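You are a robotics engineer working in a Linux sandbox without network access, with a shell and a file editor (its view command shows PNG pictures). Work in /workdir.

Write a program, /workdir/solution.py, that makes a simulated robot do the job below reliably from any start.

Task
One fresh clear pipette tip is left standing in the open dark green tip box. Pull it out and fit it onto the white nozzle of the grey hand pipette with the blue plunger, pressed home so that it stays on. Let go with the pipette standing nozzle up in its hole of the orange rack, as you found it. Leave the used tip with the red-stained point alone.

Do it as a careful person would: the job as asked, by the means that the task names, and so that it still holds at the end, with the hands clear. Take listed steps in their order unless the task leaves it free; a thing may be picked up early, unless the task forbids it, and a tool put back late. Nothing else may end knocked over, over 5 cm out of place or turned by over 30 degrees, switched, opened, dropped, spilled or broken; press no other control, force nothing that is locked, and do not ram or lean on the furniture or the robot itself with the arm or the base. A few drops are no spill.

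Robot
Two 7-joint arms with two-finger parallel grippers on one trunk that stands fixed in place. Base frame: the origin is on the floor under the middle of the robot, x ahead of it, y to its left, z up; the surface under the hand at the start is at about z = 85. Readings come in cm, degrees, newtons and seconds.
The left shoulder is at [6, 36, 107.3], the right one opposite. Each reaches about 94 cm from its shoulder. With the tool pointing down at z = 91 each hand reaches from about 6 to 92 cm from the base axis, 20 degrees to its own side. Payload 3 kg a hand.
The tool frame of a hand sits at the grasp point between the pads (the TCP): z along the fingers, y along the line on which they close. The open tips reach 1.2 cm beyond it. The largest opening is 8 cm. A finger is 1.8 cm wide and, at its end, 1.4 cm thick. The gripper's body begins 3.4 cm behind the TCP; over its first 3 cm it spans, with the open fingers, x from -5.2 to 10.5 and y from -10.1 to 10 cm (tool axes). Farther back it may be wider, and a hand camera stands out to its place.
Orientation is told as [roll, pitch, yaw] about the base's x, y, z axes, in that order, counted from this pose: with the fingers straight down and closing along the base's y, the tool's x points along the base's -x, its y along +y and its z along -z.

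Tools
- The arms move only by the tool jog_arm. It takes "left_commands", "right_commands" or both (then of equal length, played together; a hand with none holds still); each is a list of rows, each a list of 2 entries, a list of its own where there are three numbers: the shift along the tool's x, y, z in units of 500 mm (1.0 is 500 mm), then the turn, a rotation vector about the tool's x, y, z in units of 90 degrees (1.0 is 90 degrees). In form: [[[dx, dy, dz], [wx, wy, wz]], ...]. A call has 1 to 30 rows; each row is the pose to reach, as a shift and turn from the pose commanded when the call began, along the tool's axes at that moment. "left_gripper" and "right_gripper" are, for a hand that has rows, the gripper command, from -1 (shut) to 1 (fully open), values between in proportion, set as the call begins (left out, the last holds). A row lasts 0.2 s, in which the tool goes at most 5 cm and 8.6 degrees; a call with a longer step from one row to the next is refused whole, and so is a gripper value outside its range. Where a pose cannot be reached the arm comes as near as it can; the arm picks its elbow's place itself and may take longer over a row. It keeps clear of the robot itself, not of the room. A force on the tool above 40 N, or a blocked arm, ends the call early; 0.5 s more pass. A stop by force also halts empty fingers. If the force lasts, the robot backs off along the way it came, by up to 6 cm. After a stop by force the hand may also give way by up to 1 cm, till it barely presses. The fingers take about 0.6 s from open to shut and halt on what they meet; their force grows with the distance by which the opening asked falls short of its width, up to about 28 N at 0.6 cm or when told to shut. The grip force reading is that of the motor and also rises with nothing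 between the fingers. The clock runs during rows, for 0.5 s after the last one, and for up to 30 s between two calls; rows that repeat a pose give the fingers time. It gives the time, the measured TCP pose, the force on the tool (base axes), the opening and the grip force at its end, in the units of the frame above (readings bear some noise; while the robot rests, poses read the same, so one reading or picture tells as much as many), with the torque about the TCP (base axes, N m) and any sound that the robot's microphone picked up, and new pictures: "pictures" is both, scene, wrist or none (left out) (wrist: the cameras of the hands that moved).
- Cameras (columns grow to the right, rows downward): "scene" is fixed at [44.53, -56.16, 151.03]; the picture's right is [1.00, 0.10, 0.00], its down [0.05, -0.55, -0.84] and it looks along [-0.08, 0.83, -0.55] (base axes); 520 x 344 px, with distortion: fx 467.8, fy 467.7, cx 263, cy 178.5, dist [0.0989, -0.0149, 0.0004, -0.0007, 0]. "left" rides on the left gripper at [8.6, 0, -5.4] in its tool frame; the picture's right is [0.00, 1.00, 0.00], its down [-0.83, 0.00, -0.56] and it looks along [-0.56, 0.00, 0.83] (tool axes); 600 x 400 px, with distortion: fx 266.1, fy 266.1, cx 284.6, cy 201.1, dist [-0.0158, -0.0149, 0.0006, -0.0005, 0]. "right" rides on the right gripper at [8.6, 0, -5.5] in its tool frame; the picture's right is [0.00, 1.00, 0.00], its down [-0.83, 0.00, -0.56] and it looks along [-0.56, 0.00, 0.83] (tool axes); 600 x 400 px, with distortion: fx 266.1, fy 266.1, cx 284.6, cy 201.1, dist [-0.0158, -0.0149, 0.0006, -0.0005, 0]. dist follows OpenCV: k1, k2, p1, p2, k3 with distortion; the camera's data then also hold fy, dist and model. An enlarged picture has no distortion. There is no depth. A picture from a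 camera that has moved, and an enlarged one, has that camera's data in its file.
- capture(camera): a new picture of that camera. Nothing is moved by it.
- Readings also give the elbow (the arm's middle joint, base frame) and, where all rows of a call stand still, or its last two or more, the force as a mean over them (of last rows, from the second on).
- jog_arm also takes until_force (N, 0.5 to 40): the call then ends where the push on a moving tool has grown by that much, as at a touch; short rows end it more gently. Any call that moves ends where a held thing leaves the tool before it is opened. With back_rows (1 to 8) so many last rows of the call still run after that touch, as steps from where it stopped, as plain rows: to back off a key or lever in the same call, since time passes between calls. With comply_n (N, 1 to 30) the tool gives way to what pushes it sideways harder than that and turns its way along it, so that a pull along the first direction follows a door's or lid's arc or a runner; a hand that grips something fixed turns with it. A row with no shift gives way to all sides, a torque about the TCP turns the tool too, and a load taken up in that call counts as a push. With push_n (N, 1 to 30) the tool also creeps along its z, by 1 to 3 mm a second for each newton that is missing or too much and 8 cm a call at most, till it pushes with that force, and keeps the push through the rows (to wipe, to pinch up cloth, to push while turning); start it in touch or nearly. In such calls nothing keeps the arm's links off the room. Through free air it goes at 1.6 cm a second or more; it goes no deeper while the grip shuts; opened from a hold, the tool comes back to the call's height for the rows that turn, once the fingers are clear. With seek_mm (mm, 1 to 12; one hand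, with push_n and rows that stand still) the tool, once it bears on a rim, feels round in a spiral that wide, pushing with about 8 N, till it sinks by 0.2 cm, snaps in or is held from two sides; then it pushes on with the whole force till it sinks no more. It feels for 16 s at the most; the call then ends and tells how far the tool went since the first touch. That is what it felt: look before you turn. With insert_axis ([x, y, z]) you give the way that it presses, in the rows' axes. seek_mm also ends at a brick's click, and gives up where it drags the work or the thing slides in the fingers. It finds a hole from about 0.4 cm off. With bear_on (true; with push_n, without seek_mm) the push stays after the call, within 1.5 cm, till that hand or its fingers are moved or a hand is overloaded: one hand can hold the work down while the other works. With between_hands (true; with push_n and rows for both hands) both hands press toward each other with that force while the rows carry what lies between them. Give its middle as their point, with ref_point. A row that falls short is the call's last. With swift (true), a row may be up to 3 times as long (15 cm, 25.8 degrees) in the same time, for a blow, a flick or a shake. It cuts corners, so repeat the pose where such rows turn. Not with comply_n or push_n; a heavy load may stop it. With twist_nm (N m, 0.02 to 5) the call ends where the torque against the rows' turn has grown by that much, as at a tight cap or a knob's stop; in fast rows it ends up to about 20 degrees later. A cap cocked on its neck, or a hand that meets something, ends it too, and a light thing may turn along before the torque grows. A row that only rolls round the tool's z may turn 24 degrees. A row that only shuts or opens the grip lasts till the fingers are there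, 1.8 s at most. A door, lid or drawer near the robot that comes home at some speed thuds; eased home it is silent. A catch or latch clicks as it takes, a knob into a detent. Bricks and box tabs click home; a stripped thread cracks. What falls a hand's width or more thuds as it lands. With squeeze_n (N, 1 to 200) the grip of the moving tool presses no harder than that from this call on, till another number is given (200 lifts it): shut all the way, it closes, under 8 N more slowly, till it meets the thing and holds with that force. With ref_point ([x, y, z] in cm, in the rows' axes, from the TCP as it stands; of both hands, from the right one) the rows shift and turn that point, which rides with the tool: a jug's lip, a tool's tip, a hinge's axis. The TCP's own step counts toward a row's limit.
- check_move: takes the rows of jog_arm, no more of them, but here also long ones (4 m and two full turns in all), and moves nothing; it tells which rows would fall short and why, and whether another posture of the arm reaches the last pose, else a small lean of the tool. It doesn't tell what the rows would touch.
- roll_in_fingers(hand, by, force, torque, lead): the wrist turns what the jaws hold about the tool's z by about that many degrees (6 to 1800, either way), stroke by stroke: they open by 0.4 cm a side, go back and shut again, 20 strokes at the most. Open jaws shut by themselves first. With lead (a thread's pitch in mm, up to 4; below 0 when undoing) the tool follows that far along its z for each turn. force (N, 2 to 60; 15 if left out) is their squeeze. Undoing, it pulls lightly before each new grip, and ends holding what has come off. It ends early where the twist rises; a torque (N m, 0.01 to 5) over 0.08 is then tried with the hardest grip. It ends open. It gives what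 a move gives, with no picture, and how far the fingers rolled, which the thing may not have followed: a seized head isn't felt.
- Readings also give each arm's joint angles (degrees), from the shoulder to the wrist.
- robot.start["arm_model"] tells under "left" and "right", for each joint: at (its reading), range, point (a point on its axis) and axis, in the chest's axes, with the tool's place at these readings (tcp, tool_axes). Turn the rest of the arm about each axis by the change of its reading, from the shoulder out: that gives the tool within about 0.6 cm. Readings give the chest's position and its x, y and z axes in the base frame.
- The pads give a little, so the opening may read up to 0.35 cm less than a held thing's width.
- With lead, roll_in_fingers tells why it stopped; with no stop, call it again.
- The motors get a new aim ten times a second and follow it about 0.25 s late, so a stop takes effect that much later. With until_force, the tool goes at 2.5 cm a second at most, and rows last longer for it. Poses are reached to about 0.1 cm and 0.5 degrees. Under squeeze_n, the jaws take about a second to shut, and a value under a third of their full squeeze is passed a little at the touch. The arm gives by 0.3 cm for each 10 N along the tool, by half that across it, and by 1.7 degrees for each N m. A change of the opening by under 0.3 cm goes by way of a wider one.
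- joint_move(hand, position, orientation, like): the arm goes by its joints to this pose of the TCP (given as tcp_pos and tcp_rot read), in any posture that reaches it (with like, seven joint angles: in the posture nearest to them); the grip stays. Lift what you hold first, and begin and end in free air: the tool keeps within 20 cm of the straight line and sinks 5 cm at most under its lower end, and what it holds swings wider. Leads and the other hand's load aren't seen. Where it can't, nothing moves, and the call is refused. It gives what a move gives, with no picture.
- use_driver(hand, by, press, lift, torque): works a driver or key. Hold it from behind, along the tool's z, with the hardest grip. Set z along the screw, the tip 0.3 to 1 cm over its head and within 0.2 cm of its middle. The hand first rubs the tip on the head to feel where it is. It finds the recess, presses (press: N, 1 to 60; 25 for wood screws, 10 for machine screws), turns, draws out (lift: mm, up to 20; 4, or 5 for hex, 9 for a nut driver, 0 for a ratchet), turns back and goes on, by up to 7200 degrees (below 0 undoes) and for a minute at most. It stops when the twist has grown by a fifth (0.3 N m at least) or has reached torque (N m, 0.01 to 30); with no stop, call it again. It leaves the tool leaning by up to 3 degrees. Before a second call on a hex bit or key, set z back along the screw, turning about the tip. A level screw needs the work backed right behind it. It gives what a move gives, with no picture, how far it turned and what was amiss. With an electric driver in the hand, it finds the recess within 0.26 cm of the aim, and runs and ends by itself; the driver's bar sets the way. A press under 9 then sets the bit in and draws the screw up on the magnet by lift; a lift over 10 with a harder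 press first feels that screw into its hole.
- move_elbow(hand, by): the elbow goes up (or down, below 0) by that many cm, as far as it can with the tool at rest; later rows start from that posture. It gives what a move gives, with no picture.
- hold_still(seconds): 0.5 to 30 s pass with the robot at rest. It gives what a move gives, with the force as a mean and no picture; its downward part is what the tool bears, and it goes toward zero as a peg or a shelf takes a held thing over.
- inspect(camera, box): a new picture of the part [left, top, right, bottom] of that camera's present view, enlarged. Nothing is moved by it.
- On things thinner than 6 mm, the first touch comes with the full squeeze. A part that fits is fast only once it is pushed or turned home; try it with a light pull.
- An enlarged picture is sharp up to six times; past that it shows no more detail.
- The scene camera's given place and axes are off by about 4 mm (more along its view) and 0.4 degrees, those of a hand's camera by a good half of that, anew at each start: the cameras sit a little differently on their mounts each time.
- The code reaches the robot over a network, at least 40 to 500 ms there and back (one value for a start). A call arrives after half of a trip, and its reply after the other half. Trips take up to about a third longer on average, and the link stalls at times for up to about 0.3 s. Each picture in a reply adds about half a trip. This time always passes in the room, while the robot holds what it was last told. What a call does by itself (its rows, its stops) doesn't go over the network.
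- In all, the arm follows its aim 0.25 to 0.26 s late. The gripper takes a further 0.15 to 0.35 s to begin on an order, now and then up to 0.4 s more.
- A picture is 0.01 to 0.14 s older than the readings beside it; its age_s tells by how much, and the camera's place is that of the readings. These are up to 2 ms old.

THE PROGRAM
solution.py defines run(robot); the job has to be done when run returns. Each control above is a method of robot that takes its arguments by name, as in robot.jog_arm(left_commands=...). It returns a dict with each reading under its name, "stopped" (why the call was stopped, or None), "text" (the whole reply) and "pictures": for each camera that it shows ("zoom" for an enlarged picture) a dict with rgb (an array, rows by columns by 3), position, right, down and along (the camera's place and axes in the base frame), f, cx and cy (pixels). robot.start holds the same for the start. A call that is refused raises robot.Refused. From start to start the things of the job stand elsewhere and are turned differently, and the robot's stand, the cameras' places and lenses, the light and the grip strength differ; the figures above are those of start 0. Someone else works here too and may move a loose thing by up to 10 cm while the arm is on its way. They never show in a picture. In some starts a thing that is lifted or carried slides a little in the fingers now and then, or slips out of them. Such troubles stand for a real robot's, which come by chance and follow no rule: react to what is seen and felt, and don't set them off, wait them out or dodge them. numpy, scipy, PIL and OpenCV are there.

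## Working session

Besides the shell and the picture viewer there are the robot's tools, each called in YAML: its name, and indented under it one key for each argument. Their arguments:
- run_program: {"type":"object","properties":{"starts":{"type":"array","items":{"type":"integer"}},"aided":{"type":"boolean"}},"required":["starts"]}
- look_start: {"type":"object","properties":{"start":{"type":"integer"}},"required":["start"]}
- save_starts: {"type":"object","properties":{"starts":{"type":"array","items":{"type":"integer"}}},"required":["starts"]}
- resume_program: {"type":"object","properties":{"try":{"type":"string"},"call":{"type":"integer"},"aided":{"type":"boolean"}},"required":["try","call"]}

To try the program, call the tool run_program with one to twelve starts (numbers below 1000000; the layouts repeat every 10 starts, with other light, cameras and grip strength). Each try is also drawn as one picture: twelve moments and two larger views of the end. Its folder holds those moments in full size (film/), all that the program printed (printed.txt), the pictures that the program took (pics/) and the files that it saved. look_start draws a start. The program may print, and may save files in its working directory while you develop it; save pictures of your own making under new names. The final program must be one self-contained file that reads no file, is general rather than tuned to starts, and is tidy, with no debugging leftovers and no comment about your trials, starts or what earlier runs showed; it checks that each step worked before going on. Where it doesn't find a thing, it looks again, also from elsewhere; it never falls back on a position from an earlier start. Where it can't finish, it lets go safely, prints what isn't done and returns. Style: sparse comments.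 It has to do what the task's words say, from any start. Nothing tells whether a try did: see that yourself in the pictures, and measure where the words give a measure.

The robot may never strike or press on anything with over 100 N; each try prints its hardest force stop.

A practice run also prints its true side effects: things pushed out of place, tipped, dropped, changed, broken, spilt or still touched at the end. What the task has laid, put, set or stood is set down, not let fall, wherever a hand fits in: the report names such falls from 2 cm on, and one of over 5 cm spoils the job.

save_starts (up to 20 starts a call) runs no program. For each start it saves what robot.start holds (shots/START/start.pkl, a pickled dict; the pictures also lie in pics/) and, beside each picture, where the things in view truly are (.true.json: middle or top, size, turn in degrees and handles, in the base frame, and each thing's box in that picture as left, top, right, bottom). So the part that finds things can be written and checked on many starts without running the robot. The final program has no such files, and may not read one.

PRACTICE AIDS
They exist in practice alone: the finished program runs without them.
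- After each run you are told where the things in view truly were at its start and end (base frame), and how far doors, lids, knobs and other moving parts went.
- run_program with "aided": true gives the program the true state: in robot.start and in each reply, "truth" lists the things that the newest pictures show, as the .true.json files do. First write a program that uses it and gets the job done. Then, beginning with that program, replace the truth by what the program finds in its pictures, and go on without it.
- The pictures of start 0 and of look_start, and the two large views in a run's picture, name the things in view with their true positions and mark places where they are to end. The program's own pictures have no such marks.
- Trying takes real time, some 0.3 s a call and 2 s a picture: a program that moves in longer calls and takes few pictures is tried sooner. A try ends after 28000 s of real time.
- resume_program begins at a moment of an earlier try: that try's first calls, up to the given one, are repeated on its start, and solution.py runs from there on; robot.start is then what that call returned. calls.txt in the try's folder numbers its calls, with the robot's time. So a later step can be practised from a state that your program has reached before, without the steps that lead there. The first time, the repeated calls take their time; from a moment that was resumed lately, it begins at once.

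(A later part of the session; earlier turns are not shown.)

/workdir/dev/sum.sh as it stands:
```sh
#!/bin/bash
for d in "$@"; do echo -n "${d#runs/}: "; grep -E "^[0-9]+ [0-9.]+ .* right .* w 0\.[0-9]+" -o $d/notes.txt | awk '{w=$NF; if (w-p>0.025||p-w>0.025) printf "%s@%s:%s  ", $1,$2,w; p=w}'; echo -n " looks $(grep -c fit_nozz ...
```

run_program:
  starts: [30,31,32,33,34,35,36,37,38,39]

```text
start 30: the program ran to its end; ended at 345 s after 233 calls; force stops 0; side effects: none; picture: runs/026_start30/film.png
truly, at the start (base frame, cm): hand pipette middle [46.0, -1.6, 96.7], turned -90.0 degrees; glass vial middle [67.0, -16.4, 94.3], turned -99.0 degrees; glass vial middle [67.0, -19.7, 94.3], turned -75.0 degrees; glass vial middle [67.0, -21.3, 94.3], turned -88.0 degrees; glass vial middle [69.1, -13.2, 94.3], turned -70.0 degrees; glass vial middle [69.1, -14.8, 94.3], turned -83.0 degrees; glass vial middle [69.1, -18.0, 94.3], turned -109.0 degrees; glass vial middle [67.0, -24.5, 94.3], turned -64.0 degrees; glass vial middle [69.1, -21.3, 94.3], turned -85.0 degrees; vial rack middle [70.1, -18.5, 93.0], turned -90.0 degrees; tube rack middle [46.0, -10.0, 87.7], turned -90.0 degrees; fresh pipette tip middle [62.2, 23.0, 91.2], turned -90.0 degrees; sample pot cap middle [61.9, -34.6, 90.1], turned -90.0 degrees; used pipette tip middle [56.7, -25.7, 85.3], turned -160.0 degrees; carboy cap middle [75.5, 46.7, 103.4], turned -90.0 degrees; tip box middle [64.6, 28.2, 89.5], turned -90.0 degrees
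truly, at the end (base frame, cm): hand pipette middle [45.9, -1.5, 96.7], turned -90.0 degrees; fresh pipette tip middle [45.9, -1.6, 109.6], turned -83.0 degrees
truly, parts that move: tip box lid turns from 0 (shut) to 115 (open) degrees: 110 at the start, 110 to 110.1 on the way, 110.1 at the end; pump switch turns from 0 (shut) to 24 (open) degrees: -0 at the start, -0 to -0 on the way, -0 at the end
The tip is on the nozzle.

start 31: the program ran to its end; ended at 296 s after 200 calls; force stops 0; side effects: none; picture: runs/026_start31/film.png
truly, at the start (base frame, cm): hand pipette middle [46.0, -1.6, 96.7], turned -90.0 degrees; glass vial middle [67.0, -19.7, 94.3], turned -75.0 degrees; glass vial middle [67.0, -21.3, 94.3], turned -88.0 degrees; glass vial middle [67.0, -16.4, 94.3], turned -99.0 degrees; glass vial middle [67.0, -22.9, 94.3], turned -101.0 degrees; glass vial middle [67.0, -14.8, 94.3], turned -86.0 degrees; glass vial middle [67.0, -24.5, 94.3], turned -64.0 degrees; glass vial middle [69.1, -19.7, 94.3], turned -72.0 degrees; glass vial middle [69.1, -18.0, 94.3], turned -109.0 degrees; glass vial middle [69.1, -21.3, 94.3], turned -85.0 degrees; glass vial middle [67.0, -13.2, 94.3], turned -73.0 degrees; glass vial middle [69.1, -16.4, 94.3], turned -96.0 degrees; glass vial middle [67.0, -26.1, 94.3], turned -77.0 degrees; glass vial middle [69.1, -14.8, 94.3], turned -83.0 degrees; glass vial middle [67.0, -11.6, 94.3], turned -110.0 degrees; glass vial middle [69.1, -13.2, 94.3], turned -70.0 degrees
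truly, at the end (base frame, cm): hand pipette middle [46.1, -1.7, 96.7], turned -90.0 degrees; fresh pipette tip middle [46.2, -1.8, 109.6], turned -86.0 degrees
truly, parts that move: tip box lid turns from 0 (shut) to 115 (open) degrees: 110 at the start, 110 to 110.1 on the way, 110.1 at the end; shaker table slides from -3 (shut) to 3 (open) mm: 0 at the start, 0 to 0 on the way, 0 at the end; pump switch turns from 0 (shut) to 24 (open) degrees: -0 at the start, -0 to -0 on the way, -0 at the end; pump speed dial turns from 0 (shut) to 180 (open) degrees: 120 at the start, 120 to 120 on the way, 120 at the end
The tip is on the nozzle.

start 32: the program ran to its end; ended at 428 s after 228 calls; force stops 0; side effects: none; picture: runs/026_start32/film.png
truly, at the start (base frame, cm): hand pipette middle [66.8, -26.6, 96.7], turned -135.0 degrees; tube rack middle [60.8, -32.5, 87.7], turned -135.0 degrees
truly, at the end (base frame, cm): hand pipette middle [66.8, -26.4, 96.7], turned -134.0 degrees; fresh pipette tip middle [66.8, -26.4, 109.6], turned -104.0 degrees
truly, parts that move: tip box lid turns from 0 (shut) to 115 (open) degrees: 110 at the start, 110 to 110 on the way, 110 at the end; shaker table slides from -3 (shut) to 3 (open) mm: 0 at the start, 0 to 0 on the way, 0 at the end; pump switch turns from 0 (shut) to 24 (open) degrees: -0 at the start, -0 to -0 on the way, -0 at the end; pump speed dial turns from 0 (shut) to 180 (open) degrees: 120 at the start, 120 to 120 on the way, 120 at the end
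The tip is on the nozzle.

start 33: the program ran to its end; ended at 324 s after 224 calls; force stops 0; side effects: none; picture: runs/026_start33/film.png
truly, at the start (base frame, cm): hand pipette middle [46.0, -1.6, 96.7], turned -90.0 degrees; tube rack middle [46.0, -10.0, 87.7], turned -90.0 degrees; fresh pipette tip middle [62.2, 23.0, 91.2], turned -90.0 degrees; vial rack middle [70.1, -18.5, 93.0], turned -90.0 degrees; carboy cap middle [75.4, 46.7, 103.4], turned -90.0 degrees; dispensing stand middle [46.0, 47.5, 98.0], turned -90.0 degrees
truly, at the end (base frame, cm): hand pipette middle [46.0, -1.9, 96.7], turned -90.0 degrees; fresh pipette tip middle [46.1, -2.0, 109.6], turned -87.0 degrees
truly, parts that move: tip box lid turns from 0 (shut) to 115 (open) degrees: 110 at the start, 110 to 110.2 on the way, 110.2 at the end; shaker table slides from -3 (shut) to 3 (open) mm: 0 at the start, 0 to 0 on the way, 0 at the end; pump switch turns from 0 (shut) to 24 (open) degrees: -0 at the start, -0 to -0 on the way, -0 at the end
The tip is on the nozzle.

start 34: the program ran to its end; ended at 327 s after 192 calls; force stops 0; side effects: none; picture: runs/026_start34/film.png
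truly, at the start (base frame, cm): hand pipette middle [46.0, -1.6, 96.7], turned -90.0 degrees; fresh pipette tip middle [62.2, 23.0, 91.2], turned -90.0 degrees; glass vial middle [67.0, -18.0, 94.3], turned -62.0 degrees; glass vial middle [69.1, -11.6, 94.3], turned -107.0 degrees; tube rack middle [46.0, -10.0, 87.7], turned -90.0 degrees; glass vial middle [67.0, -21.3, 94.3], turned -88.0 degrees; glass vial middle [71.1, -13.2, 94.3], turned -67.0 degrees; carboy cap middle [75.5, 46.7, 103.4], turned -90.0 degrees; glass vial middle [69.1, -21.3, 94.3], turned -85.0 degrees; glass vial middle [71.1, -16.4, 94.3], turned -93.0 degrees; dispensing stand middle [46.0, 47.5, 98.0], turned -90.0 degrees; glass vial middle [71.1, -19.7, 94.3], turned -69.0 degrees; vial rack middle [70.1, -18.5, 93.0], turned -90.0 degrees; tip box middle [64.6, 28.2, 89.5], turned -90.0 degrees; tip box lid middle [73.5, 28.2, 96.7], turned to 110.0 degrees (shut 0.0, open 115.0)
truly, at the end (base frame, cm): hand pipette middle [46.0, -1.7, 96.7], turned -91.0 degrees; fresh pipette tip middle [46.1, -1.8, 109.6], turned -79.0 degrees
truly, parts that move: tip box lid turns from 0 (shut) to 115 (open) degrees: 110 at the start, 110 to 110.1 on the way, 110.1 at the end
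The tip is on the nozzle.

start 35: the program ran to its end; ended at 267 s after 192 calls; force stops 0; side effects: none; picture: runs/026_start35/film.png
truly, at the start (base frame, cm): hand pipette middle [66.8, -26.6, 96.7], turned -135.0 degrees; tube rack middle [60.8, -32.5, 87.7], turned -135.0 degrees
truly, at the end (base frame, cm): hand pipette middle [66.8, -26.7, 96.7], turned -135.0 degrees; fresh pipette tip middle [66.8, -26.7, 109.6], turned -133.0 degrees
truly, parts that move: pipette plunger slides from 0 (shut) to 14 (open) mm: -0 at the start, -0 to -0 on the way, -0 at the end; tip box lid turns from 0 (shut) to 115 (open) degrees: 110 at the start, 110 to 110 on the way, 110 at the end; shaker table slides from -3 (shut) to 3 (open) mm: 0 at the start, 0 to 0 on the way, 0 at the end; pump switch turns from 0 (shut) to 24 (open) degrees: -0 at the start, -0 to -0 on the way, -0 at the end
The tip is on the nozzle.

start 36: the program ran to its end; ended at 306 s after 197 calls; force stops 0; side effects: none; picture: runs/026_start36/film.png
truly, at the start (base frame, cm): hand pipette middle [46.0, -1.6, 96.7], turned -90.0 degrees; fresh pipette tip middle [62.2, 23.0, 91.2], turned -90.0 degrees; tip box middle [64.6, 28.2, 89.5], turned -90.0 degrees; tip box lid middle [73.5, 28.2, 96.7], turned to 110.0 degrees (shut 0.0, open 115.0); dispensing stand middle [46.0, 47.5, 98.0], turned -90.0 degrees; glass vial middle [67.0, -14.8, 94.3], turned -86.0 degrees; glass vial middle [67.0, -16.4, 94.3], turned -99.0 degrees; carboy cap middle [75.4, 46.7, 103.4], turned -90.0 degrees; glass vial middle [67.0, -18.0, 94.3], turned -62.0 degrees; glass vial middle [69.1, -11.5, 94.3], turned -107.0 degrees; glass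 vial middle [69.1, -13.2, 94.3], turned -70.0 degrees; glass vial middle [69.1, -14.8, 94.3], turned -83.0 degrees; glass vial middle [69.1, -16.4, 94.3], turned -96.0 degrees; tube rack middle [46.0, -10.0, 87.7], turned -90.0 degrees; glass vial middle [67.0, -22.9, 94.3], turned -101.0 degrees; glass vial middle [69.1, -19.6, 94.3], turned -72.0 degrees
truly, at the end (base frame, cm): hand pipette middle [46.0, -1.6, 96.7], turned -90.0 degrees; fresh pipette tip middle [46.0, -1.7, 109.6], turned -72.0 degrees
truly, parts that move: tip box lid turns from 0 (shut) to 115 (open) degrees: 110 at the start, 110 to 110 on the way, 110 at the end
The tip is on the nozzle.

start 37: the program ran to its end; ended at 394 s after 280 calls; force stops 0; side effects: none; picture: runs/026_start37/film.png
truly, at the start (base frame, cm): hand pipette middle [46.0, -1.6, 96.7], turned -90.0 degrees; glass vial middle [67.0, -13.2, 94.3], turned -73.0 degrees; tube rack middle [46.0, -10.0, 87.7], turned -90.0 degrees; glass vial middle [69.1, -13.2, 94.3], turned -70.0 degrees; glass vial middle [71.1, -14.8, 94.3], turned -80.0 degrees; vial rack middle [70.1, -18.5, 93.0], turned -90.0 degrees; glass vial middle [73.2, -13.2, 94.3], turned -64.0 degrees; glass vial middle [73.2, -19.6, 94.3], turned -66.0 degrees; fresh pipette tip middle [62.2, 23.0, 91.2], turned -90.0 degrees; sample pot cap middle [61.9, -34.6, 90.1], turned -90.0 degrees; used pipette tip middle [56.7, -25.7, 85.3], turned -160.0 degrees
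truly, at the end (base frame, cm): hand pipette middle [46.0, -1.6, 96.7], turned -90.0 degrees; fresh pipette tip middle [46.1, -1.7, 109.6], turned -87.0 degrees
truly, parts that move: tip box lid turns from 0 (shut) to 115 (open) degrees: 110 at the start, 110 to 110 on the way, 110 at the end
The tip is on the nozzle.

start 38: the program ran to its end; ended at 304 s after 192 calls; force stops 0; side effects: none; picture: runs/026_start38/film.png
truly, at the start (base frame, cm): hand pipette middle [66.8, -26.6, 96.7], turned -135.0 degrees
truly, at the end (base frame, cm): hand pipette middle [66.8, -26.6, 96.7], turned -135.0 degrees; fresh pipette tip middle [66.7, -26.7, 109.6], turned -113.0 degrees
truly, parts that move: tip box lid turns from 0 (shut) to 115 (open) degrees: 110 at the start, 110 to 110.1 on the way, 110.1 at the end; shaker table slides from -3 (shut) to 3 (open) mm: 0 at the start, 0 to 0 on the way, 0 at the end; pump switch turns from 0 (shut) to 24 (open) degrees: -0 at the start, -0 to -0 on the way, -0 at the end
The tip is on the nozzle.

start 39: the program ran to its end; ended at 450 s after 320 calls; force stops 0; side effects: none; picture: runs/026_start39/film.png
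truly, at the start (base frame, cm): hand pipette middle [46.0, -1.6, 96.7], turned -90.0 degrees; glass vial middle [67.0, -18.0, 94.3], turned -62.0 degrees; glass vial middle [67.0, -16.4, 94.3], turned -99.0 degrees; glass vial middle [67.0, -19.7, 94.3], turned -75.0 degrees; glass vial middle [67.0, -14.8, 94.3], turned -86.0 degrees; glass vial middle [67.0, -21.3, 94.3], turned -88.0 degrees; glass vial middle [67.0, -13.2, 94.3], turned -73.0 degrees; glass vial middle [67.0, -22.9, 94.3], turned -101.0 degrees; glass vial middle [67.0, -11.6, 94.3], turned -110.0 degrees; glass vial middle [69.1, -18.0, 94.3], turned -109.0 degrees; glass vial middle [69.1, -16.4, 94.3], turned -96.0 degrees; glass vial middle [69.1, -19.7, 94.3], turned -72.0 degrees; glass vial middle [69.1, -14.8, 94.3], turned -83.0 degrees; glass vial middle [67.0, -24.5, 94.3], turned -64.0 degrees; glass vial middle [69.1, -21.3, 94.3], turned -85.0 degrees; glass vial middle [69.1, -13.2, 94.3], turned -70.0 degrees
truly, at the end (base frame, cm): hand pipette middle [46.0, -1.6, 96.7], turned -90.0 degrees; fresh pipette tip middle [46.0, -1.6, 109.6], turned -87.0 degrees
truly, parts that move: tip box lid turns from 0 (shut) to 115 (open) degrees: 110 at the start, 110 to 110.1 on the way, 110.1 at the end; pump switch turns from 0 (shut) to 24 (open) degrees: -0 at the start, -0 to -0 on the way, -0 at the end; pump speed dial turns from 0 (shut) to 180 (open) degrees: 120 at the start, 120 to 120 on the way, 120 at the end; shaker table slides from -3 (shut) to 3 (open) mm: 0 at the start, 0 to 0 on the way, 0 at the end
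work: the right arm was stopped: stopped in row 8 (right hand): the held thing left the tool; the commanded pose is now the measured one
The tip is on the nozzle.
```

```bash
cd /workdir; cp -r src dev/src_026; bash dev/sum.sh runs/026_*; for s in 30 32 33 37; do echo == $s; grep -E "fit_(nozzle|held|pip)" runs/026_start$s/notes.txt | sed -E 's/\(\(view.*->//' | cut -c1-120; done; sed -n '/fit_held/,$p' runs/026_start37/notes.txt | grep -E "^[0-9].*jog_a right" | cut -c1-80 | sed -E 's/jog_a right //; s/ \[-?[0-9]+,.*//' | head -60 | paste - - 
```

```text
026_start30: 77@111.0:0.83   looks 2 tiltsnap 
026_start31: 77@108.7:0.85  80@116.1:0.81   looks 1 tiltsnap 
026_start32: 80@143.9:0.86   looks 2 tiltsnap 
026_start33: 78@109.5:0.92  87@124.0:0.85   looks 2 tiltsnap 
026_start34: 78@129.2:0.89  80@133.8:0.86   looks 1 tiltsnap 
026_start35: 78@102.2:0.91  81@109.4:0.85   looks 1 tiltsnap 
026_start36: 78@117.8:0.86   looks 1 tiltsnap 
026_start37: 77@107.8:0.87  83@118.5:0.81   looks 4 tiltsnap 
026_start38: 78@116.5:0.88   looks 1 tiltsnap 
026_start39: 77@109.2:0.88  79@113.7:0.0  202@280.2:0.86   looks 1 tiltsnap 
== 30
* fit_pipette  ([ 45.75  -1.11 105.83] 2.1407752) 0.2s
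* fit_pipette  ([ 46.02  -1.64 105.87] 2.1084995) 0.5s
* fit_nozzle  ([ 45.92  -1.52 106.29] 2.5266967) 0.7s
* fit_held_tip  (([-0.2  -0.01  0.31] [0.9  0.   0.44]) 1.96) 4.0s
* fit_nozzle  ([ 46.09  -1.89 106.62] 1.5871092) 0.6s
* fit_held_tip  (([-0.15 -0.    0.27] [0.89 0.   0.45]) 1.97) 3.9s
== 32
* fit_pipette  ([ 66.84 -26.16 105.98] 2.043619) 0.2s
* fit_pipette  ([ 66.76 -26.4  105.76] 1.9464389) 0.5s
* fit_nozzle  ([ 66.55 -26.92 106.57] 1.5424695) 0.6s
* fit_held_tip  (([-0.3   0.01  0.32] [0.9  0.   0.44]) 1.79) 4.1s
* fit_nozzle  ([ 66.52 -27.11 106.63] 1.5259211) 0.6s
* fit_held_tip  (([-0.3   0.02  0.31] [ 0.9  -0.    0.43]) 1.80) 4.0s
== 33
* fit_pipette  ([ 45.75  -1.07 105.86] 2.009231) 0.2s
* fit_pipette  ([ 46.    -1.62 105.87] 1.9966724) 0.5s
* fit_nozzle  ([ 45.98  -1.57 106.36] 2.832368) 0.7s
* fit_held_tip  (([-0.02  0.    0.36] [0.89 0.   0.46]) 1.95) 4.1s
* fit_nozzle  ([ 45.94  -1.56 106.34] 2.5514526) 0.6s
* fit_held_tip  (([-0.04  0.01  0.38] [0.89 0.   0.45]) 1.97) 3.9s
== 37
* fit_pipette  ([ 45.83  -1.21 105.82] 1.9831539) 0.3s
* fit_pipette  ([ 46.04  -1.63 105.85] 2.0149522) 0.5s
* fit_nozzle  ([ 45.98  -1.54 106.17] 2.6167855) 0.7s
* fit_held_tip  (([-0.25 -0.03  0.64] [0.9  0.   0.44]) 1.80) 4.1s
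* fit_nozzle  ([ 46.    -1.65 106.28] 2.8341808) 0.7s
* fit_held_tip  (([-0.25 -0.04  0.66] [0.9  0.   0.44]) 1.83) 4.0s
* fit_nozzle  ([ 45.97  -1.53 106.21] 2.8947983) 0.6s
* fit_held_tip  (([-0.24 -0.04  0.64] [0.9  0.   0.44]) 1.81) 4.0s
* fit_nozzle  ([ 46.02  -1.67 106.34] 2.5294342) 0.6s
* fit_held_tip  (([-0.25 -0.05  0.66] [0.9  0.   0.44]) 1.85) 3.9s
126 171.7 [46.36, -2.15, 107.61] F [0.4, 0.0, 0.4] w 0.81	127 173.3 [46.34, -2.17, 107.47] F [-0.9, 0.4, -0.9] w 0.81
128 174.9 [46.3, -2.08, 107.3] F [0.6, -0.4, 0.2] w 0.81	129 176.5 [46.33, -2.17, 107.23] F [0.2, 0.0, 0.4] w 0.81
130 178.0 [46.32, -2.16, 107.03] F [-0.8, -0.7, 0.1] w 0.81	131 179.6 [46.32, -2.14, 106.86] F [-0.2, 0.1, -0.2] w 0.81
132 181.2 [46.32, -2.15, 106.71] F [-0.3, 0.1, 0.9] w 0.81	133 182.8 [46.32, -2.14, 106.59] F [0.2, 0.0, 0.2] w 0.81
134 184.3 [46.29, -2.14, 106.46] F [0.1, 0.5, -0.3] w 0.81	135 185.9 [46.31, -2.14, 106.25] F [0.7, 0.0, 1.1] w 0.81
136 187.5 [46.31, -2.13, 106.21] F [0.2, -0.7, 3.6] w 0.81	137 189.1 [46.29, -2.1, 106.15] F [0.8, -0.4, 5.2] w 0.81
138 190.6 [46.29, -2.08, 106.07] F [-0.5, 0.0, 8.1] w 0.81	139 192.2 [46.32, -2.1, 106.03] F [-0.8, 0.0, 11.5] w 0.81
140 195.0 [46.29, -2.12, 107.54] F [0.0, -0.1, 0.5] w 0.81	141 197.0 [47.49, -1.57, 109.93] F [-0.4, 0.6, -1.3] w 0.81
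147 200.2 [46.3, -2.14, 107.91] F [-0.8, -0.2, -0.2] w 0.81	153 208.2 [46.36, -2.25, 107.77] F [0.1, 0.5, -0.1] w 0.81
154 210.0 [46.36, -2.26, 107.54] F [0.5, -0.4, 0.2] w 0.81	155 211.6 [46.35, -2.26, 107.47] F [0.1, 0.4, 0.9] w 0.81
156 213.2 [46.37, -2.25, 107.26] F [-0.3, 1.1, -0.4] w 0.81	157 214.7 [46.36, -2.26, 107.16] F [0.4, 0.2, -0.5] w 0.81
158 216.3 [46.38, -2.35, 107.01] F [-1.2, 0.7, -0.2] w 0.81	159 217.9 [46.33, -2.24, 106.85] F [0.4, -0.3, -0.7] w 0.81
160 219.5 [46.34, -2.24, 106.77] F [0.1, -0.1, -0.2] w 0.81	161 221.1 [46.39, -2.33, 106.59] F [0.3, -0.4, -1.0] w 0.81
162 222.6 [46.35, -2.26, 106.39] F [0.7, -0.2, -0.5] w 0.81	163 224.2 [46.35, -2.25, 106.29] F [0.1, 0.1, 0.2] w 0.81
164 225.8 [46.33, -2.26, 106.19] F [-0.1, 0.3, 2.7] w 0.81	165 227.3 [46.39, -2.28, 106.12] F [-0.4, -0.3, 5.5] w 0.81
166 228.9 [46.39, -2.25, 106.07] F [-0.8, -1.2, 8.3] w 0.81	167 230.5 [46.34, -2.26, 106.0] F [0.6, -0.9, 10.5] w 0.81
168 233.4 [46.36, -2.31, 107.63] F [0.2, -0.1, 0.7] w 0.81	169 235.4 [47.57, -1.64, 110.04] F [0.3, -0.7, -0.1] w 0.81
175 238.7 [46.33, -2.23, 108.09] F [-1.6, 0.2, 0.4] w 0.81	181 246.9 [46.24, -2.0, 107.64] F [-0.1, 0.5, -0.1] w 0.81
182 248.5 [46.24, -2.01, 107.55] F [0.8, -0.1, -1.2] w 0.81	183 250.1 [46.24, -2.0, 107.45] F [0.7, -0.4, 0.7] w 0.81
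184 251.7 [46.2, -1.93, 107.23] F [-0.3, -0.1, -0.7] w 0.81	185 253.2 [46.26, -2.01, 107.08] F [0.1, -0.2, 0.2] w 0.81
186 254.8 [46.2, -1.93, 106.89] F [0.9, -0.6, -0.5] w 0.81	187 256.4 [46.21, -1.92, 106.79] F [0.4, 0.5, 0.2] w 0.81
188 257.9 [46.19, -1.94, 106.65] F [0.3, -0.3, -1.4] w 0.81	189 259.5 [46.19, -1.95, 106.5] F [-0.6, -0.3, -0.7] w 0.81
190 261.1 [46.27, -2.01, 106.34] F [-0.5, -0.8, 0.3] w 0.81	191 262.7 [46.27, -2.01, 106.22] F [-1.1, 0.0, 2.2] w 0.81
192 264.2 [46.29, -1.99, 106.14] F [1.0, -0.1, 5.2] w 0.81	193 265.8 [46.25, -1.92, 106.09] F [-0.3, -1.4, 7.7] w 0.81
194 267.4 [46.26, -1.93, 106.02] F [-0.8, -2.0, 11.1] w 0.81	195 270.2 [46.27, -1.98, 107.63] F [-0.2, 0.0, 0.4] w 0.81
196 272.1 [47.47, -1.63, 109.96] F [0.5, -0.4, -0.2] w 0.81	202 275.4 [46.29, -2.15, 107.94] F [0.5, -0.1, 0.1] w 0.81
208 283.8 [46.53, -2.61, 107.81] F [-0.1, 1.0, -0.5] w 0.81	209 285.6 [46.48, -2.52, 107.71] F [-0.8, 0.3, -0.1] w 0.81
210 287.1 [46.44, -2.42, 107.5] F [-0.9, -0.1, -0.1] w 0.81	211 288.7 [46.51, -2.42, 107.36] F [0.2, 0.2, 0.6] w 0.81
212 290.3 [46.43, -2.47, 107.22] F [0.7, -0.9, 0.2] w 0.81	213 291.8 [46.42, -2.47, 107.05] F [0.6, 0.1, -0.1] w 0.81
214 293.4 [46.55, -2.51, 106.92] F [0.3, 0.4, 1.1] w 0.81	215 295.0 [46.52, -2.54, 106.78] F [-0.3, -0.4, 0.2] w 0.81
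```

View /workdir/runs/026_start37/film.png

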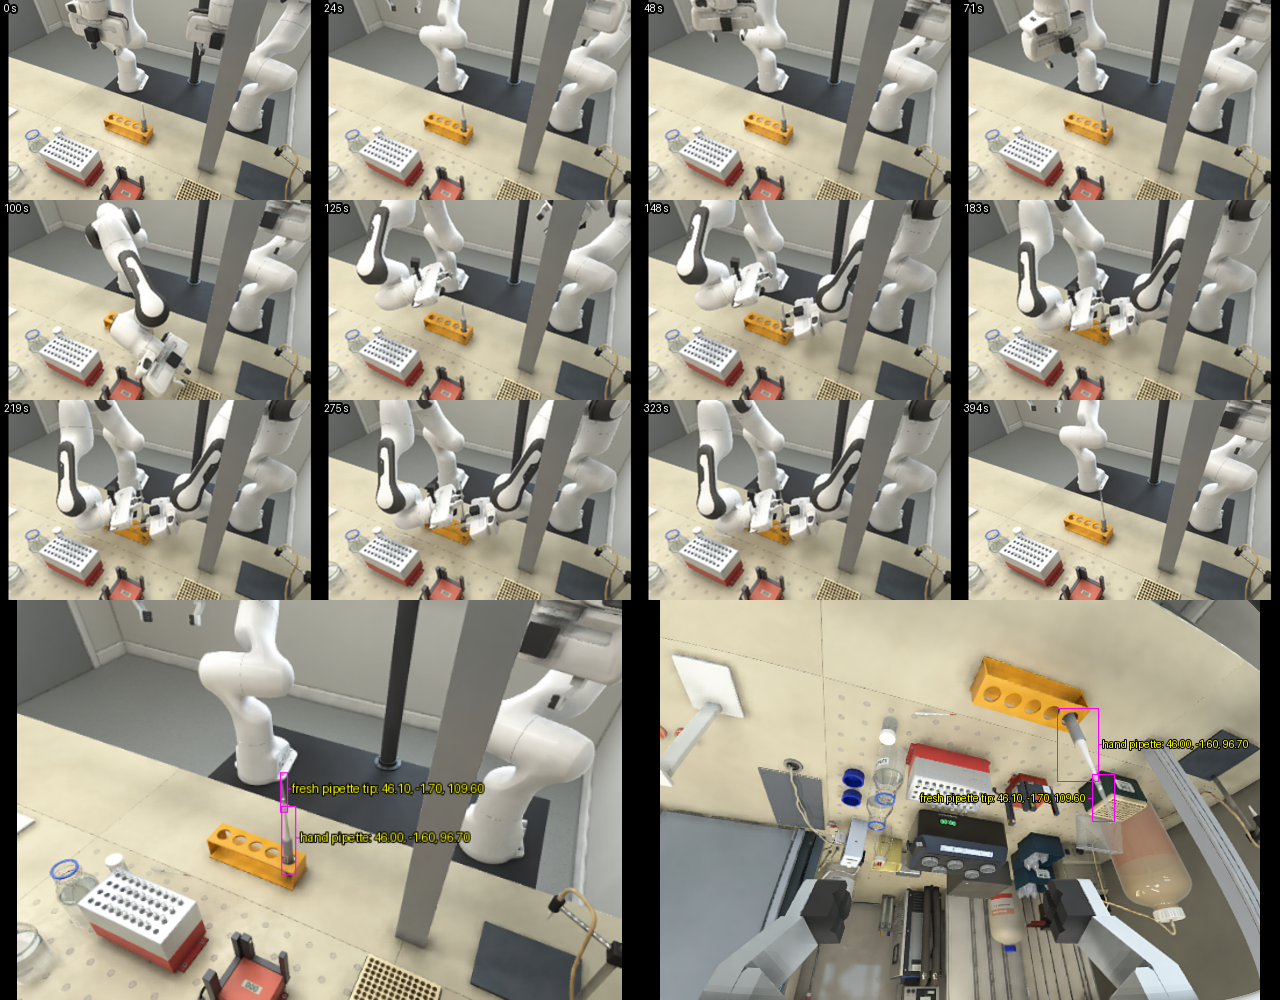

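```bash
cd /workdir; ls; ls dev src; cat dev/build.sh; wc -l src/*
```

```text
__pycache__
dev
pics
runs
shots
solution.py
src
start0
dev:
base.py
build.sh
c.png
cheat.py
crop.py
dbg.py
drop.py
e1.py
e2.py
e3.py
e4.py
e5.py
e6.py
e7.py
e8.py
e9.py
ed.py
fail.py
help.py
kin.py
load.py
m0.png
m1.png
m2.png
mk.sh
mont.py
s2.py
s3.py
s4.py
src_021
src_026
srch.py
sum.sh
t.png
t2.py
t_a.py
t_b.py
t_c.py
t_d.py
t_deck.py
t_e.py
t_f.py
t_g.py
t_h.py
t_i.py
t_j.py
t_k.py
t_l.py
t_map.py
t_pad0.py
t_pad1.py
t_pad2.py
t_plan.py
t_prof.py
t_st.py
tile.py
tr.py
tri.py
x1.py
x2.py
x3.py

src:
p1_geometry.py
p2_arm.py
p3_room.py
p4_vision.py
p5a_vision2.py
p5b_loose.py
p6_job.py
#!/bin/bash
cd /workdir; cat src/p*.py > solution.py; for f in "$@"; do cat dev/$f >> solution.py; done; python -m py_compile solution.py
  122 src/p1_geometry.py
  197 src/p2_arm.py
  146 src/p3_room.py
  103 src/p4_vision.py
  138 src/p5a_vision2.py
   70 src/p5b_loose.py
  444 src/p6_job.py
 1220 total
```

```bash
cd /workdir; cat src/p6_job.py
```

```text
HOLD_DEPTH, LIFT, SEAT_DEPTH = 10.2, 0.5, 0.7
Step = namedtuple("Step", "arm poses postures")


def stands(tip):
    return tip.axis[2] < -0.97


def slant_of(axis):
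    """How far the fingers lean toward the point of a tip with this axis, given in tool axes."""
    return np.degrees(np.arctan(axis[2] / axis[0]))


def standing_grips(tip, slant):
    """To the collar, with the camera on the side of the tip's point."""
    return ways(tip.mouth, AZIMUTHS, -1, [(0.5, 0, slant), (0.5, 4, slant), (0.5, 11, slant), (10, 13, 45)])


def lying_grips(tip, along, turn, slant):
    """Down to a place along the tip, with the camera turned this far from the tip's point."""
    azimuths = np.degrees(np.arctan2(tip.axis[..., 1], tip.axis[..., 0])) + turn
    dip = 90 - slant - np.degrees(np.arcsin(tip.axis[..., 2])) * np.cos(np.radians(turn))
    return ways(tip.mouth + along * tip.axis + 0.9 * UP, azimuths, 1,
                [(0, 0, dip), (0, 4, dip), (0, 11, dip), (0, 15, 70)])


def ring(pose):
    """Five poses round this one in the plane of the camera's picture, and the pose itself."""
    plane = np.array([[0, 1, 0], [0.83, 0, 0.56]]) @ pose.axes.T
    return [shifted(pose, radius * heading(angle)[:2] @ plane)
            for angle, radius in ((295, 5), (210, 4), (150, 6), (65, 4.5), (0, 6.5), (0, 0))]


class Job:
    def __init__(self, robot):
        readings, aims = dict(robot.start), {}
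        self.arms = [Arm(robot, name, readings, aims) for name in ("right", "left")]
        self.room = self.bench = self.deck = self.tip = self.nozzle = None
        self.taking = self.fitting = self.holding = None
        self.lookouts = []  # with what they showed while the tip stood in the box
        self.standing_height = None  # of the hand that holds the pipette
        self.taken = self.done = False

    @property
    def carrier(self):
        return next((arm for arm in self.arms if arm.has_tip), None)

    @property
    def middle(self):
        return flat(self.deck.place + self.nozzle) / 2 + self.bench * UP

    def other(self, arm):
        return self.arms[arm is self.arms[0]]

    def travel(self, arm, goal):
        for _ in range(4):
            if abs(goal - arm.posture).max() < 4 or all(map(arm.swing, self.room.route(arm, goal, self.other(arm)))):
                return
        raise Trouble(f"the {arm.name} arm keeps leaving its planned way")

    def approach(self, step):
        self.travel(step.arm, step.postures[-1])

    def scan(self, arm, pose):
        views = []
        for stop in ring(pose):
            arm.move(stop, step=3.5)
            views.append(arm.look())
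        return Step(arm, [pose], [arm.posture]), views

    def measure(self, views):
        cloud = stereo(views)
        for arm in self.arms:
            cloud = cloud[norm(flat(cloud[:, :3] - arm.shoulder)) > 18]
            for centre, radius in zip(*arm.spheres(arm.posture)):
                cloud = cloud[norm(cloud[:, :3] - centre) > radius + 3]
        return cloud

    def find_things(self, lookouts, cloud, guesses):
        """Locate pipette, box and standing tip; returns the sides where the lid may be."""
        nozzle = pipette_guess(cloud, self.bench)
        if nozzle is None:
            raise Trouble("the pipette was not seen in its rack")
        for guess, (step, views) in product(guesses, lookouts):
            if views[-1].shows(guess, 15):
                close = step.arm.zoom(views[-1], guess - 2 * UP, 20)
                deck = fit_deck(close, guess)
                if deck:
                    self.nozzle, self.deck, self.tip = nozzle, deck, find_standing_tip(close, deck)
                    return lid_sides(close, deck)
        raise Trouble("the tip box was not seen")

    def survey(self, attempt):
        """Map the bench from near the shoulders, and then more closely from above the work."""
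        for arm in self.arms:
            inward = arm.side * (18, 18, 32, 4)[attempt % 4]
            arm.move(Pose(arm.shoulder + 27 * heading(inward / 2) + 24 * UP, tool_axes(inward, 70, -1)))
            arm.home = arm.posture
        lookouts = [self.scan(arm, arm.aim) for arm in self.arms]
        cloud = np.vstack([self.measure(views) for _, views in lookouts])
        self.bench = bench_height(cloud)
        self.room = Room(cloud[:, :3], self.bench)
        sides = self.find_things(lookouts, cloud, box_guesses(cloud, self.bench))

        overlook = ways(self.middle, AZIMUTHS, -1, [(18, 42, 84)])
        cost, step = min((self.best_step(arm, overlook, 10) for arm in self.arms), key=lambda option: option[0])
        if cost < BLOCKED:
            self.approach(step)
            step, views = self.scan(step.arm, step.poses[0])
            lookouts.insert(0, (step, views))
            seen_again = views[-1].shows(cloud[:, :3], 40) & (norm(flat(cloud[:, :3] - self.middle)) < 35)
            cloud = np.vstack([self.measure(views), cloud[~seen_again]])
            sides = min(sides, self.find_things(lookouts[:1], cloud, [self.deck.place]), key=len)
            self.travel(step.arm, step.arm.home)
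        if not self.taken:
            self.lookouts = lookouts

        points = cloud[:, :3]
        known = (abs((points - self.deck.place) @ self.deck.axes) < BOX / 2 + 1)[:, :2].all(1)
        known |= (norm(flat(points - self.nozzle)) < 2.5) & (points[:, 2] > self.bench + 6.5)
        self.room = Room(points[~known], self.bench)
        self.room.add(np.vstack([box_shape(self.deck, sides), self.nozzle + 0.8 * (UP + heading(AZIMUTHS))]))

    def search(self):
        """Look for a dropped tip, as something new in the views of the bench."""
        tip = None
        for step, before in self.lookouts:
            arm, pose = step.arm, step.poses[0]
            self.approach(step)
            for guess in new_streaks(before, self.scan(arm, pose)[1], self.bench):
                tip = tip or self.study_loose_tip(arm, ring(pose)[2:5:2], guess)
            self.travel(arm, arm.home)
            if tip or self.tip:
                break
        self.tip = tip or self.tip

    def study_loose_tip(self, arm, poses, guess):
        views = []
        for pose in poses:
            arm.move(pose)
            views.append(arm.zoom(arm.look(), guess.mouth + TIP_LENGTH / 2 * guess.axis, 13))
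        return fit_loose_tip(views, guess)

    def best_step(self, arm, options, margin=0.3, extra=0):
        costs, postures = self.room.rate(arm, options, self.other(arm), margin)
        costs += extra
        return costs.min(), Step(arm, pick(options, costs.argmin()), postures[costs.argmin()])

    def best_pair(self, arm, slant, coming_from):
        """Fitting and holding from opposite sides, so that the holding hand is a dark ground for the nozzle."""
        holder, dip = self.other(arm), -np.clip(slant, -10, 32)
        fit = ways(self.nozzle, AZIMUTHS, 1, [(0.2, -0.5, dip), (3, 0, dip), (0.2, 4, dip), (4, 12, dip)])
        hold = ways(self.nozzle - HOLD_DEPTH * UP, AZIMUTHS, -1, [(0.2, 0, 20), (5, 0, 20), (6, 7, 20)])
        (fit_costs, fits), (hold_costs, holds) = self.room.rate(arm, fit), self.room.rate(holder, hold)
        fit_costs += np.square(norm(fits[:, -1] - coming_from) / 80)
        costs = fit_costs[:, None] + hold_costs + np.square(((AZIMUTHS[:, None] - AZIMUTHS) % 360 - 180) / 8)
        (first, first_radii), (second, second_radii) = arm.spheres(fits[:, 0]), holder.spheres(holds[:, 0])
        for i, j in zip(*np.unravel_index(np.argsort(costs, None)[:200], costs.shape)):
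            if (norm(first[i, :, None] - second[j]) - first_radii[:, None] - second_radii).min() > 1:
                return costs[i, j], Step(arm, pick(fit, i), fits[i]), Step(holder, pick(hold, j), holds[j])
        return BLOCKED, None, None

    def roomy_grips(self, along, skew, flips, slant):
        """The best of many grips on the lying tip within these ranges; the closing pads straighten a skew one."""
        skews = rng.uniform(-skew, skew, 2000)
        grips = lying_grips(self.tip, rng.uniform(*along, (2000, 1)), skews + rng.choice(flips, 2000),
                            rng.uniform(*slant, 2000))
        gaps = self.room.hand_gaps(grips[0])
        costs = 30 * np.exp(-gaps) + np.square(skews / 7) + BLOCKED * (gaps < 0.3)
        best = np.argsort(costs + rng.uniform(0, 30, 2000))[:160]  # kept varied, since the arms reach only some
        return pick(grips, best), costs[best]

    def plans(self, grips, extra=0):
        for arm in self.arms:
            cost, taking = self.best_step(arm, grips, extra=extra)
            if cost < BLOCKED:
                more, *steps = self.best_pair(arm, slant_of(self.tip.axis @ taking.poses[0].axes), taking.postures[2])
                yield cost + more, taking, *steps

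    def choose(self, plans):
        cost, *steps = min(plans, key=lambda plan: plan[0], default=[BLOCKED])
        if cost < BLOCKED:
            self.taking, self.fitting, self.holding = steps
        return cost < BLOCKED

    def plan(self):
        """Tells whether there is a way to take the tip and fit it."""
        arm = self.carrier
        if arm:
            cost, *steps = self.best_pair(arm, min(slant_of(arm.load.axis), 25), self.taking.postures[2])
            return self.choose([(cost, self.taking, *steps)])
        if stands(self.tip):
            return any(self.choose(self.plans(standing_grips(self.tip, slant))) for slant in (25, 32))
        return self.choose(self.plans(*self.roomy_grips((0.8, 0.8), 18, [0], (-8, 25))))

    def take_tip(self):
        arm, poses, postures = self.taking
        self.approach(self.taking)
        if stands(self.tip):
            view = arm.zoom(arm.look(), self.deck.place, 11)
            deck = fit_deck(view, self.deck.place)
            tip = deck and find_standing_tip(view, deck)
        else:
            sideways = 2 * poses[-1].axes[:, 1]
            tip = self.study_loose_tip(arm, [shifted(poses[-1], sideways), shifted(poses[-1], -sideways)], self.tip)
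        if tip is None or norm(tip.mouth - self.tip.mouth) > 1.5:
            raise Trouble("the tip is no longer where it was seen")
        grasp, _, out, _ = (shifted(pose, tip.mouth - self.tip.mouth) for pose in poses)
        arm.grip(3.2)
        arm.swing(postures[2])
        arm.trail = [out]
        self.descend(arm, grasp, 0 if stands(tip) else 0.6)
        arm.grip(0)
        radius = np.interp((grasp.place - tip.mouth) @ tip.axis, *TIP.T)
        if abs(arm.opening - 2 * radius) > 0.3:
            arm.grip(3.2)
            raise Trouble("the fingers did not close on the tip")
        between_pads = arm.pose.axes * [1, 0, 1]
        arm.load = Line((tip.mouth - arm.pose.place) @ between_pads, unit(tip.axis @ between_pads))
        self.taken = True
        arm.shift(2 * UP, step=0.5)
        arm.retreat()
        self.check_tip()

    def descend(self, arm, pose, beyond):
        arm.move(shifted(pose, 2 * UP), step=0.5, until_force=8)
        arm.feel_down(pose.place - beyond * UP)
        if norm(pose.place - arm.pose.place) > 1:
            raise Trouble("the hand met something on its way down")

    def lay_down(self):
        """Lay the held tip on open bench, where a hand has room to take it by the collar."""
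        arm = self.carrier
        mouth, axis = arm.load
        spots = Line(self.middle + flat(rng.uniform(-8, 8, (2000, 3))) + 0.4 * UP, heading(rng.uniform(0, 360, 2000)))
        laying = lying_grips(spots, -mouth @ axis, 180 * (axis[0] < 0), slant_of(axis))
        taking = lying_grips(spots, 0.8, 0, 12)
        gaps = np.minimum(self.room.hand_gaps(laying[0]), self.room.hand_gaps(taking[0]))
        best = np.argsort(self.room.clutter(spots.mouth + 4 * spots.axis) - gaps)[:120]
        cost, step = self.best_step(arm, pick(laying, best), extra=self.room.rate(arm, pick(taking, best))[0])
        if cost >= BLOCKED:
            raise Trouble("there is no room to lay the tip down")
        self.travel(arm, step.postures[2])
        self.check_tip()
        arm.trail = [step.poses[2]]
        self.descend(arm, step.poses[0], 0.6)
        self.tip, arm.load = arm.tip, None
        arm.grip(1.6)
        arm.grip(3.2)
        arm.retreat()

    def move_tip(self):
        """Take a tip that lies in a narrow place by any part of it, and lay it in the open."""
        grips, extra = self.roomy_grips((0.8, 5), 28, [0, 180], (-45, 45))
        if not self.choose((*self.best_step(arm, grips, extra=extra), None, None) for arm in self.arms):
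            raise Trouble("the tip lies out of reach")
        self.take_tip()
        self.lay_down()
        self.back_off()

    def check_tip(self):
        if not self.carrier:
            raise Trouble("the tip has left the fingers")

    def check_barrel(self):
        if abs(self.holding.arm.opening - 2) > 0.35:
            raise Trouble("the pipette's barrel is not between the fingers")

    def hold_pipette(self):
        """It stands on its plunger, which would give way under the tip."""
        arm, (grasp, near, far), _ = self.holding
        self.approach(self.holding)
        arm.trail = [far]
        views = []
        for pose in (far, near):
            arm.move(pose, step=1.2, opening=6)
            views.append(arm.look())
            top, quality = fit_pipette(views, self.nozzle)
            if quality < 1.2 or norm(top - self.nozzle) > 1.5:
                raise Trouble("the pipette is no longer where it was seen")
        self.check_tip()
        grasp, near = (shifted(pose, top - self.nozzle) for pose in (grasp, near))
        arm.trail.append(near)
        arm.move(shifted(grasp, 0.3 * (near.place - grasp.place)), step=0.5, until_force=8)
        arm.creep(grasp.place, until_force=8)
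        self.standing_height = arm.pose.place[2]
        arm.grip(0)
        self.check_barrel()
        arm.shift(LIFT * UP, step=0.25)
        self.nozzle = top + LIFT * UP

    def stand_pipette(self):
        arm = self.holding.arm
        for _ in range(10):
            if arm.pose.place[2] < self.standing_height + 0.1 or arm.reading("force")[2] > 1.5:
                break
            arm.shift(-0.1 * UP, rest=4)
        arm.grip(6)
        self.standing_height = None
        arm.retreat()

    def push(self):
        """Force between tip and nozzle, as both wrists feel it."""
        return (self.fitting.arm.reading("force")[2] - self.holding.arm.reading("force")[2]) / 2

    def line_up(self, arm):
        """Find the nozzle, and how the tip lies in the fingers, from two places above it."""
        def over_nozzle(by):
            return shifted(arm.aim, self.nozzle + by - arm.tip.mouth)

        aside = [over_nozzle(3.8 * UP + side * arm.pose.axes[:, 1]) for side in (1.3, -1.3, 0)]
        first = next((pose for pose in aside if self.room.allows(arm, pose, self.holding.arm)), aside[-1])
        nozzles, collars, cones = [], [], []
        for pose in (first, over_nozzle(1.8 * UP)):
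            arm.move(pose, step=0.5, until_force=6)
            view = arm.look()
            self.check_tip()
            nozzles.append(arm.zoom(view, self.nozzle - 0.3 * UP, 3.2))
            for views, along, height in ((collars, 1.4, 4.5), (cones, 7, 6)):
                views.append(arm.zoom(view, arm.tip.mouth + along * arm.tip.axis, height).in_tool_axes(arm.pose))
        nozzle, quality = fit_nozzle(nozzles, self.nozzle)
        if quality < 0.9:
            raise Trouble("the nozzle was not seen under the tip")
        self.nozzle = nozzle
        load, quality = fit_held_tip(collars, cones, arm.load)
        if quality > 0.7:
            arm.load = load

    def press(self, arm, target):
        """Set the tip upright and creep down until it bears on something; tells whether it snapped home."""
        self.check_barrel()
        for share in (1, 0.5, 0):
            seated = arm.pose_for(Line(target - SEAT_DEPTH * UP, unit(share * UP + (1 - share) * arm.tip.axis)))
            if self.room.allows(arm, seated, self.holding.arm):
                break
        arm.move(shifted(seated, (SEAT_DEPTH + 1.5) * UP), step=0.1, rest=3)
        snapped = False
        for _ in range(40):
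            self.check_tip()
            error = target - arm.tip.mouth
            depth = error[2]
            if depth > 1.8 or self.push() > (9 if snapped else np.interp(depth, [-0.5, 0.5], [4, 13])):
                break
            steer = 0.4 * flat(error) if depth < -0.1 else 0
            snapped |= "snap" in arm.shift(steer - 0.15 * UP, step=0.08, rest=3)["text"]
        return snapped

    def ease_to(self, arm, push):
        """Move along the nozzle, by 1 cm at most; tells whether the push passed this value."""
        side = np.sign(self.push() - push)
        for _ in range(14):
            arm.shift(0.07 * side * UP, rest=4)
            if (self.push() - push) * side <= 0:
                return True
        return False

    def fit_tip(self):
        arm, (*_, above, far), _ = self.fitting
        forward = unit(flat(above.place - far.place))
        arm.trail = [far]
        arm.move(shifted(above, 1.5 * UP), step=1.2)
        arm.trail.append(above)
        for ahead in (0, 0, 0.2, -0.2, 0.4, -0.4):
            self.line_up(arm)
            snapped = self.press(arm, self.nozzle + ahead * forward)
            if snapped and self.ease_to(arm, -1.2) and self.ease_to(arm, 8):  # a light pull, then home again
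                break
            arm.shift((self.nozzle[2] + 1.8 - arm.tip.mouth[2]) * UP, step=0.2)
        else:
            raise Trouble("the tip did not snap onto the nozzle")
        self.ease_to(arm, 1.5)

    def let_go(self):
        arm, (seated, back, _, far), _ = self.fitting
        mouth = arm.tip.mouth
        arm.grip(5)
        arm.load, arm.trail = None, [far]
        self.room.add(mouth[None] + TIP_LENGTH * UP)
        arm.shift(flat(back.place - seated.place), step=0.7)
        self.stand_pipette()
        for pose in (arm.aim, shifted(arm.aim, (far.place - arm.aim.place) / 3)):
            arm.move(pose)
            if cone_contrast(arm.zoom(arm.look(), mouth + 4 * UP, 8), mouth) > 1.3:
                self.done = True
        if not self.done:
            raise Trouble("the tip was not seen on the nozzle after letting go")

    def work(self, attempt):
        self.survey(attempt)
        if not self.carrier:
            if self.taken:
                self.search()
            if not self.tip:
                raise Trouble("the fresh tip was not seen")
        planned = self.plan()
        if not (planned or self.carrier or stands(self.tip)):
            self.move_tip()
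            planned = self.plan()
        if not planned:
            raise Trouble("the arms have no room to take the tip and fit it")
        if not self.carrier:
            self.take_tip()
        self.approach(self.fitting)
        self.check_tip()
        self.hold_pipette()
        self.fit_tip()
        self.let_go()

    def back_off(self):
        """Leave the pipette standing and take both arms out of the way."""
        if self.standing_height is not None:
            self.fitting.arm.retreat()
            self.stand_pipette()
        for arm in self.arms:
            arm.retreat()
        for arm in sorted(self.arms, key=lambda arm: arm.pose.place[2]):
            if not arm.has_tip:
                arm.load = None
            if self.room:
                self.travel(arm, arm.home)
            if not arm.load and arm.opening < 7.5:
                arm.grip(8)


def run(robot):
    job = Job(robot)

    def tried(step, *arguments):
        try:
            step(*arguments)
            return True
        except Trouble as trouble:
            print(f"{step.__name__}: {trouble}")
            return False

    for attempt in range(7):
        tried(job.work, attempt)
        clear = any(tried(job.back_off) for _ in range(4))
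        if job.done or not clear:
            break
    if job.carrier:
        any(tried(job.lay_down) for _ in range(2))
        any(tried(job.back_off) for _ in range(4))
    print("The tip is on the nozzle." if job.done else "Not done: the fresh tip is not fitted on the pipette.")
```

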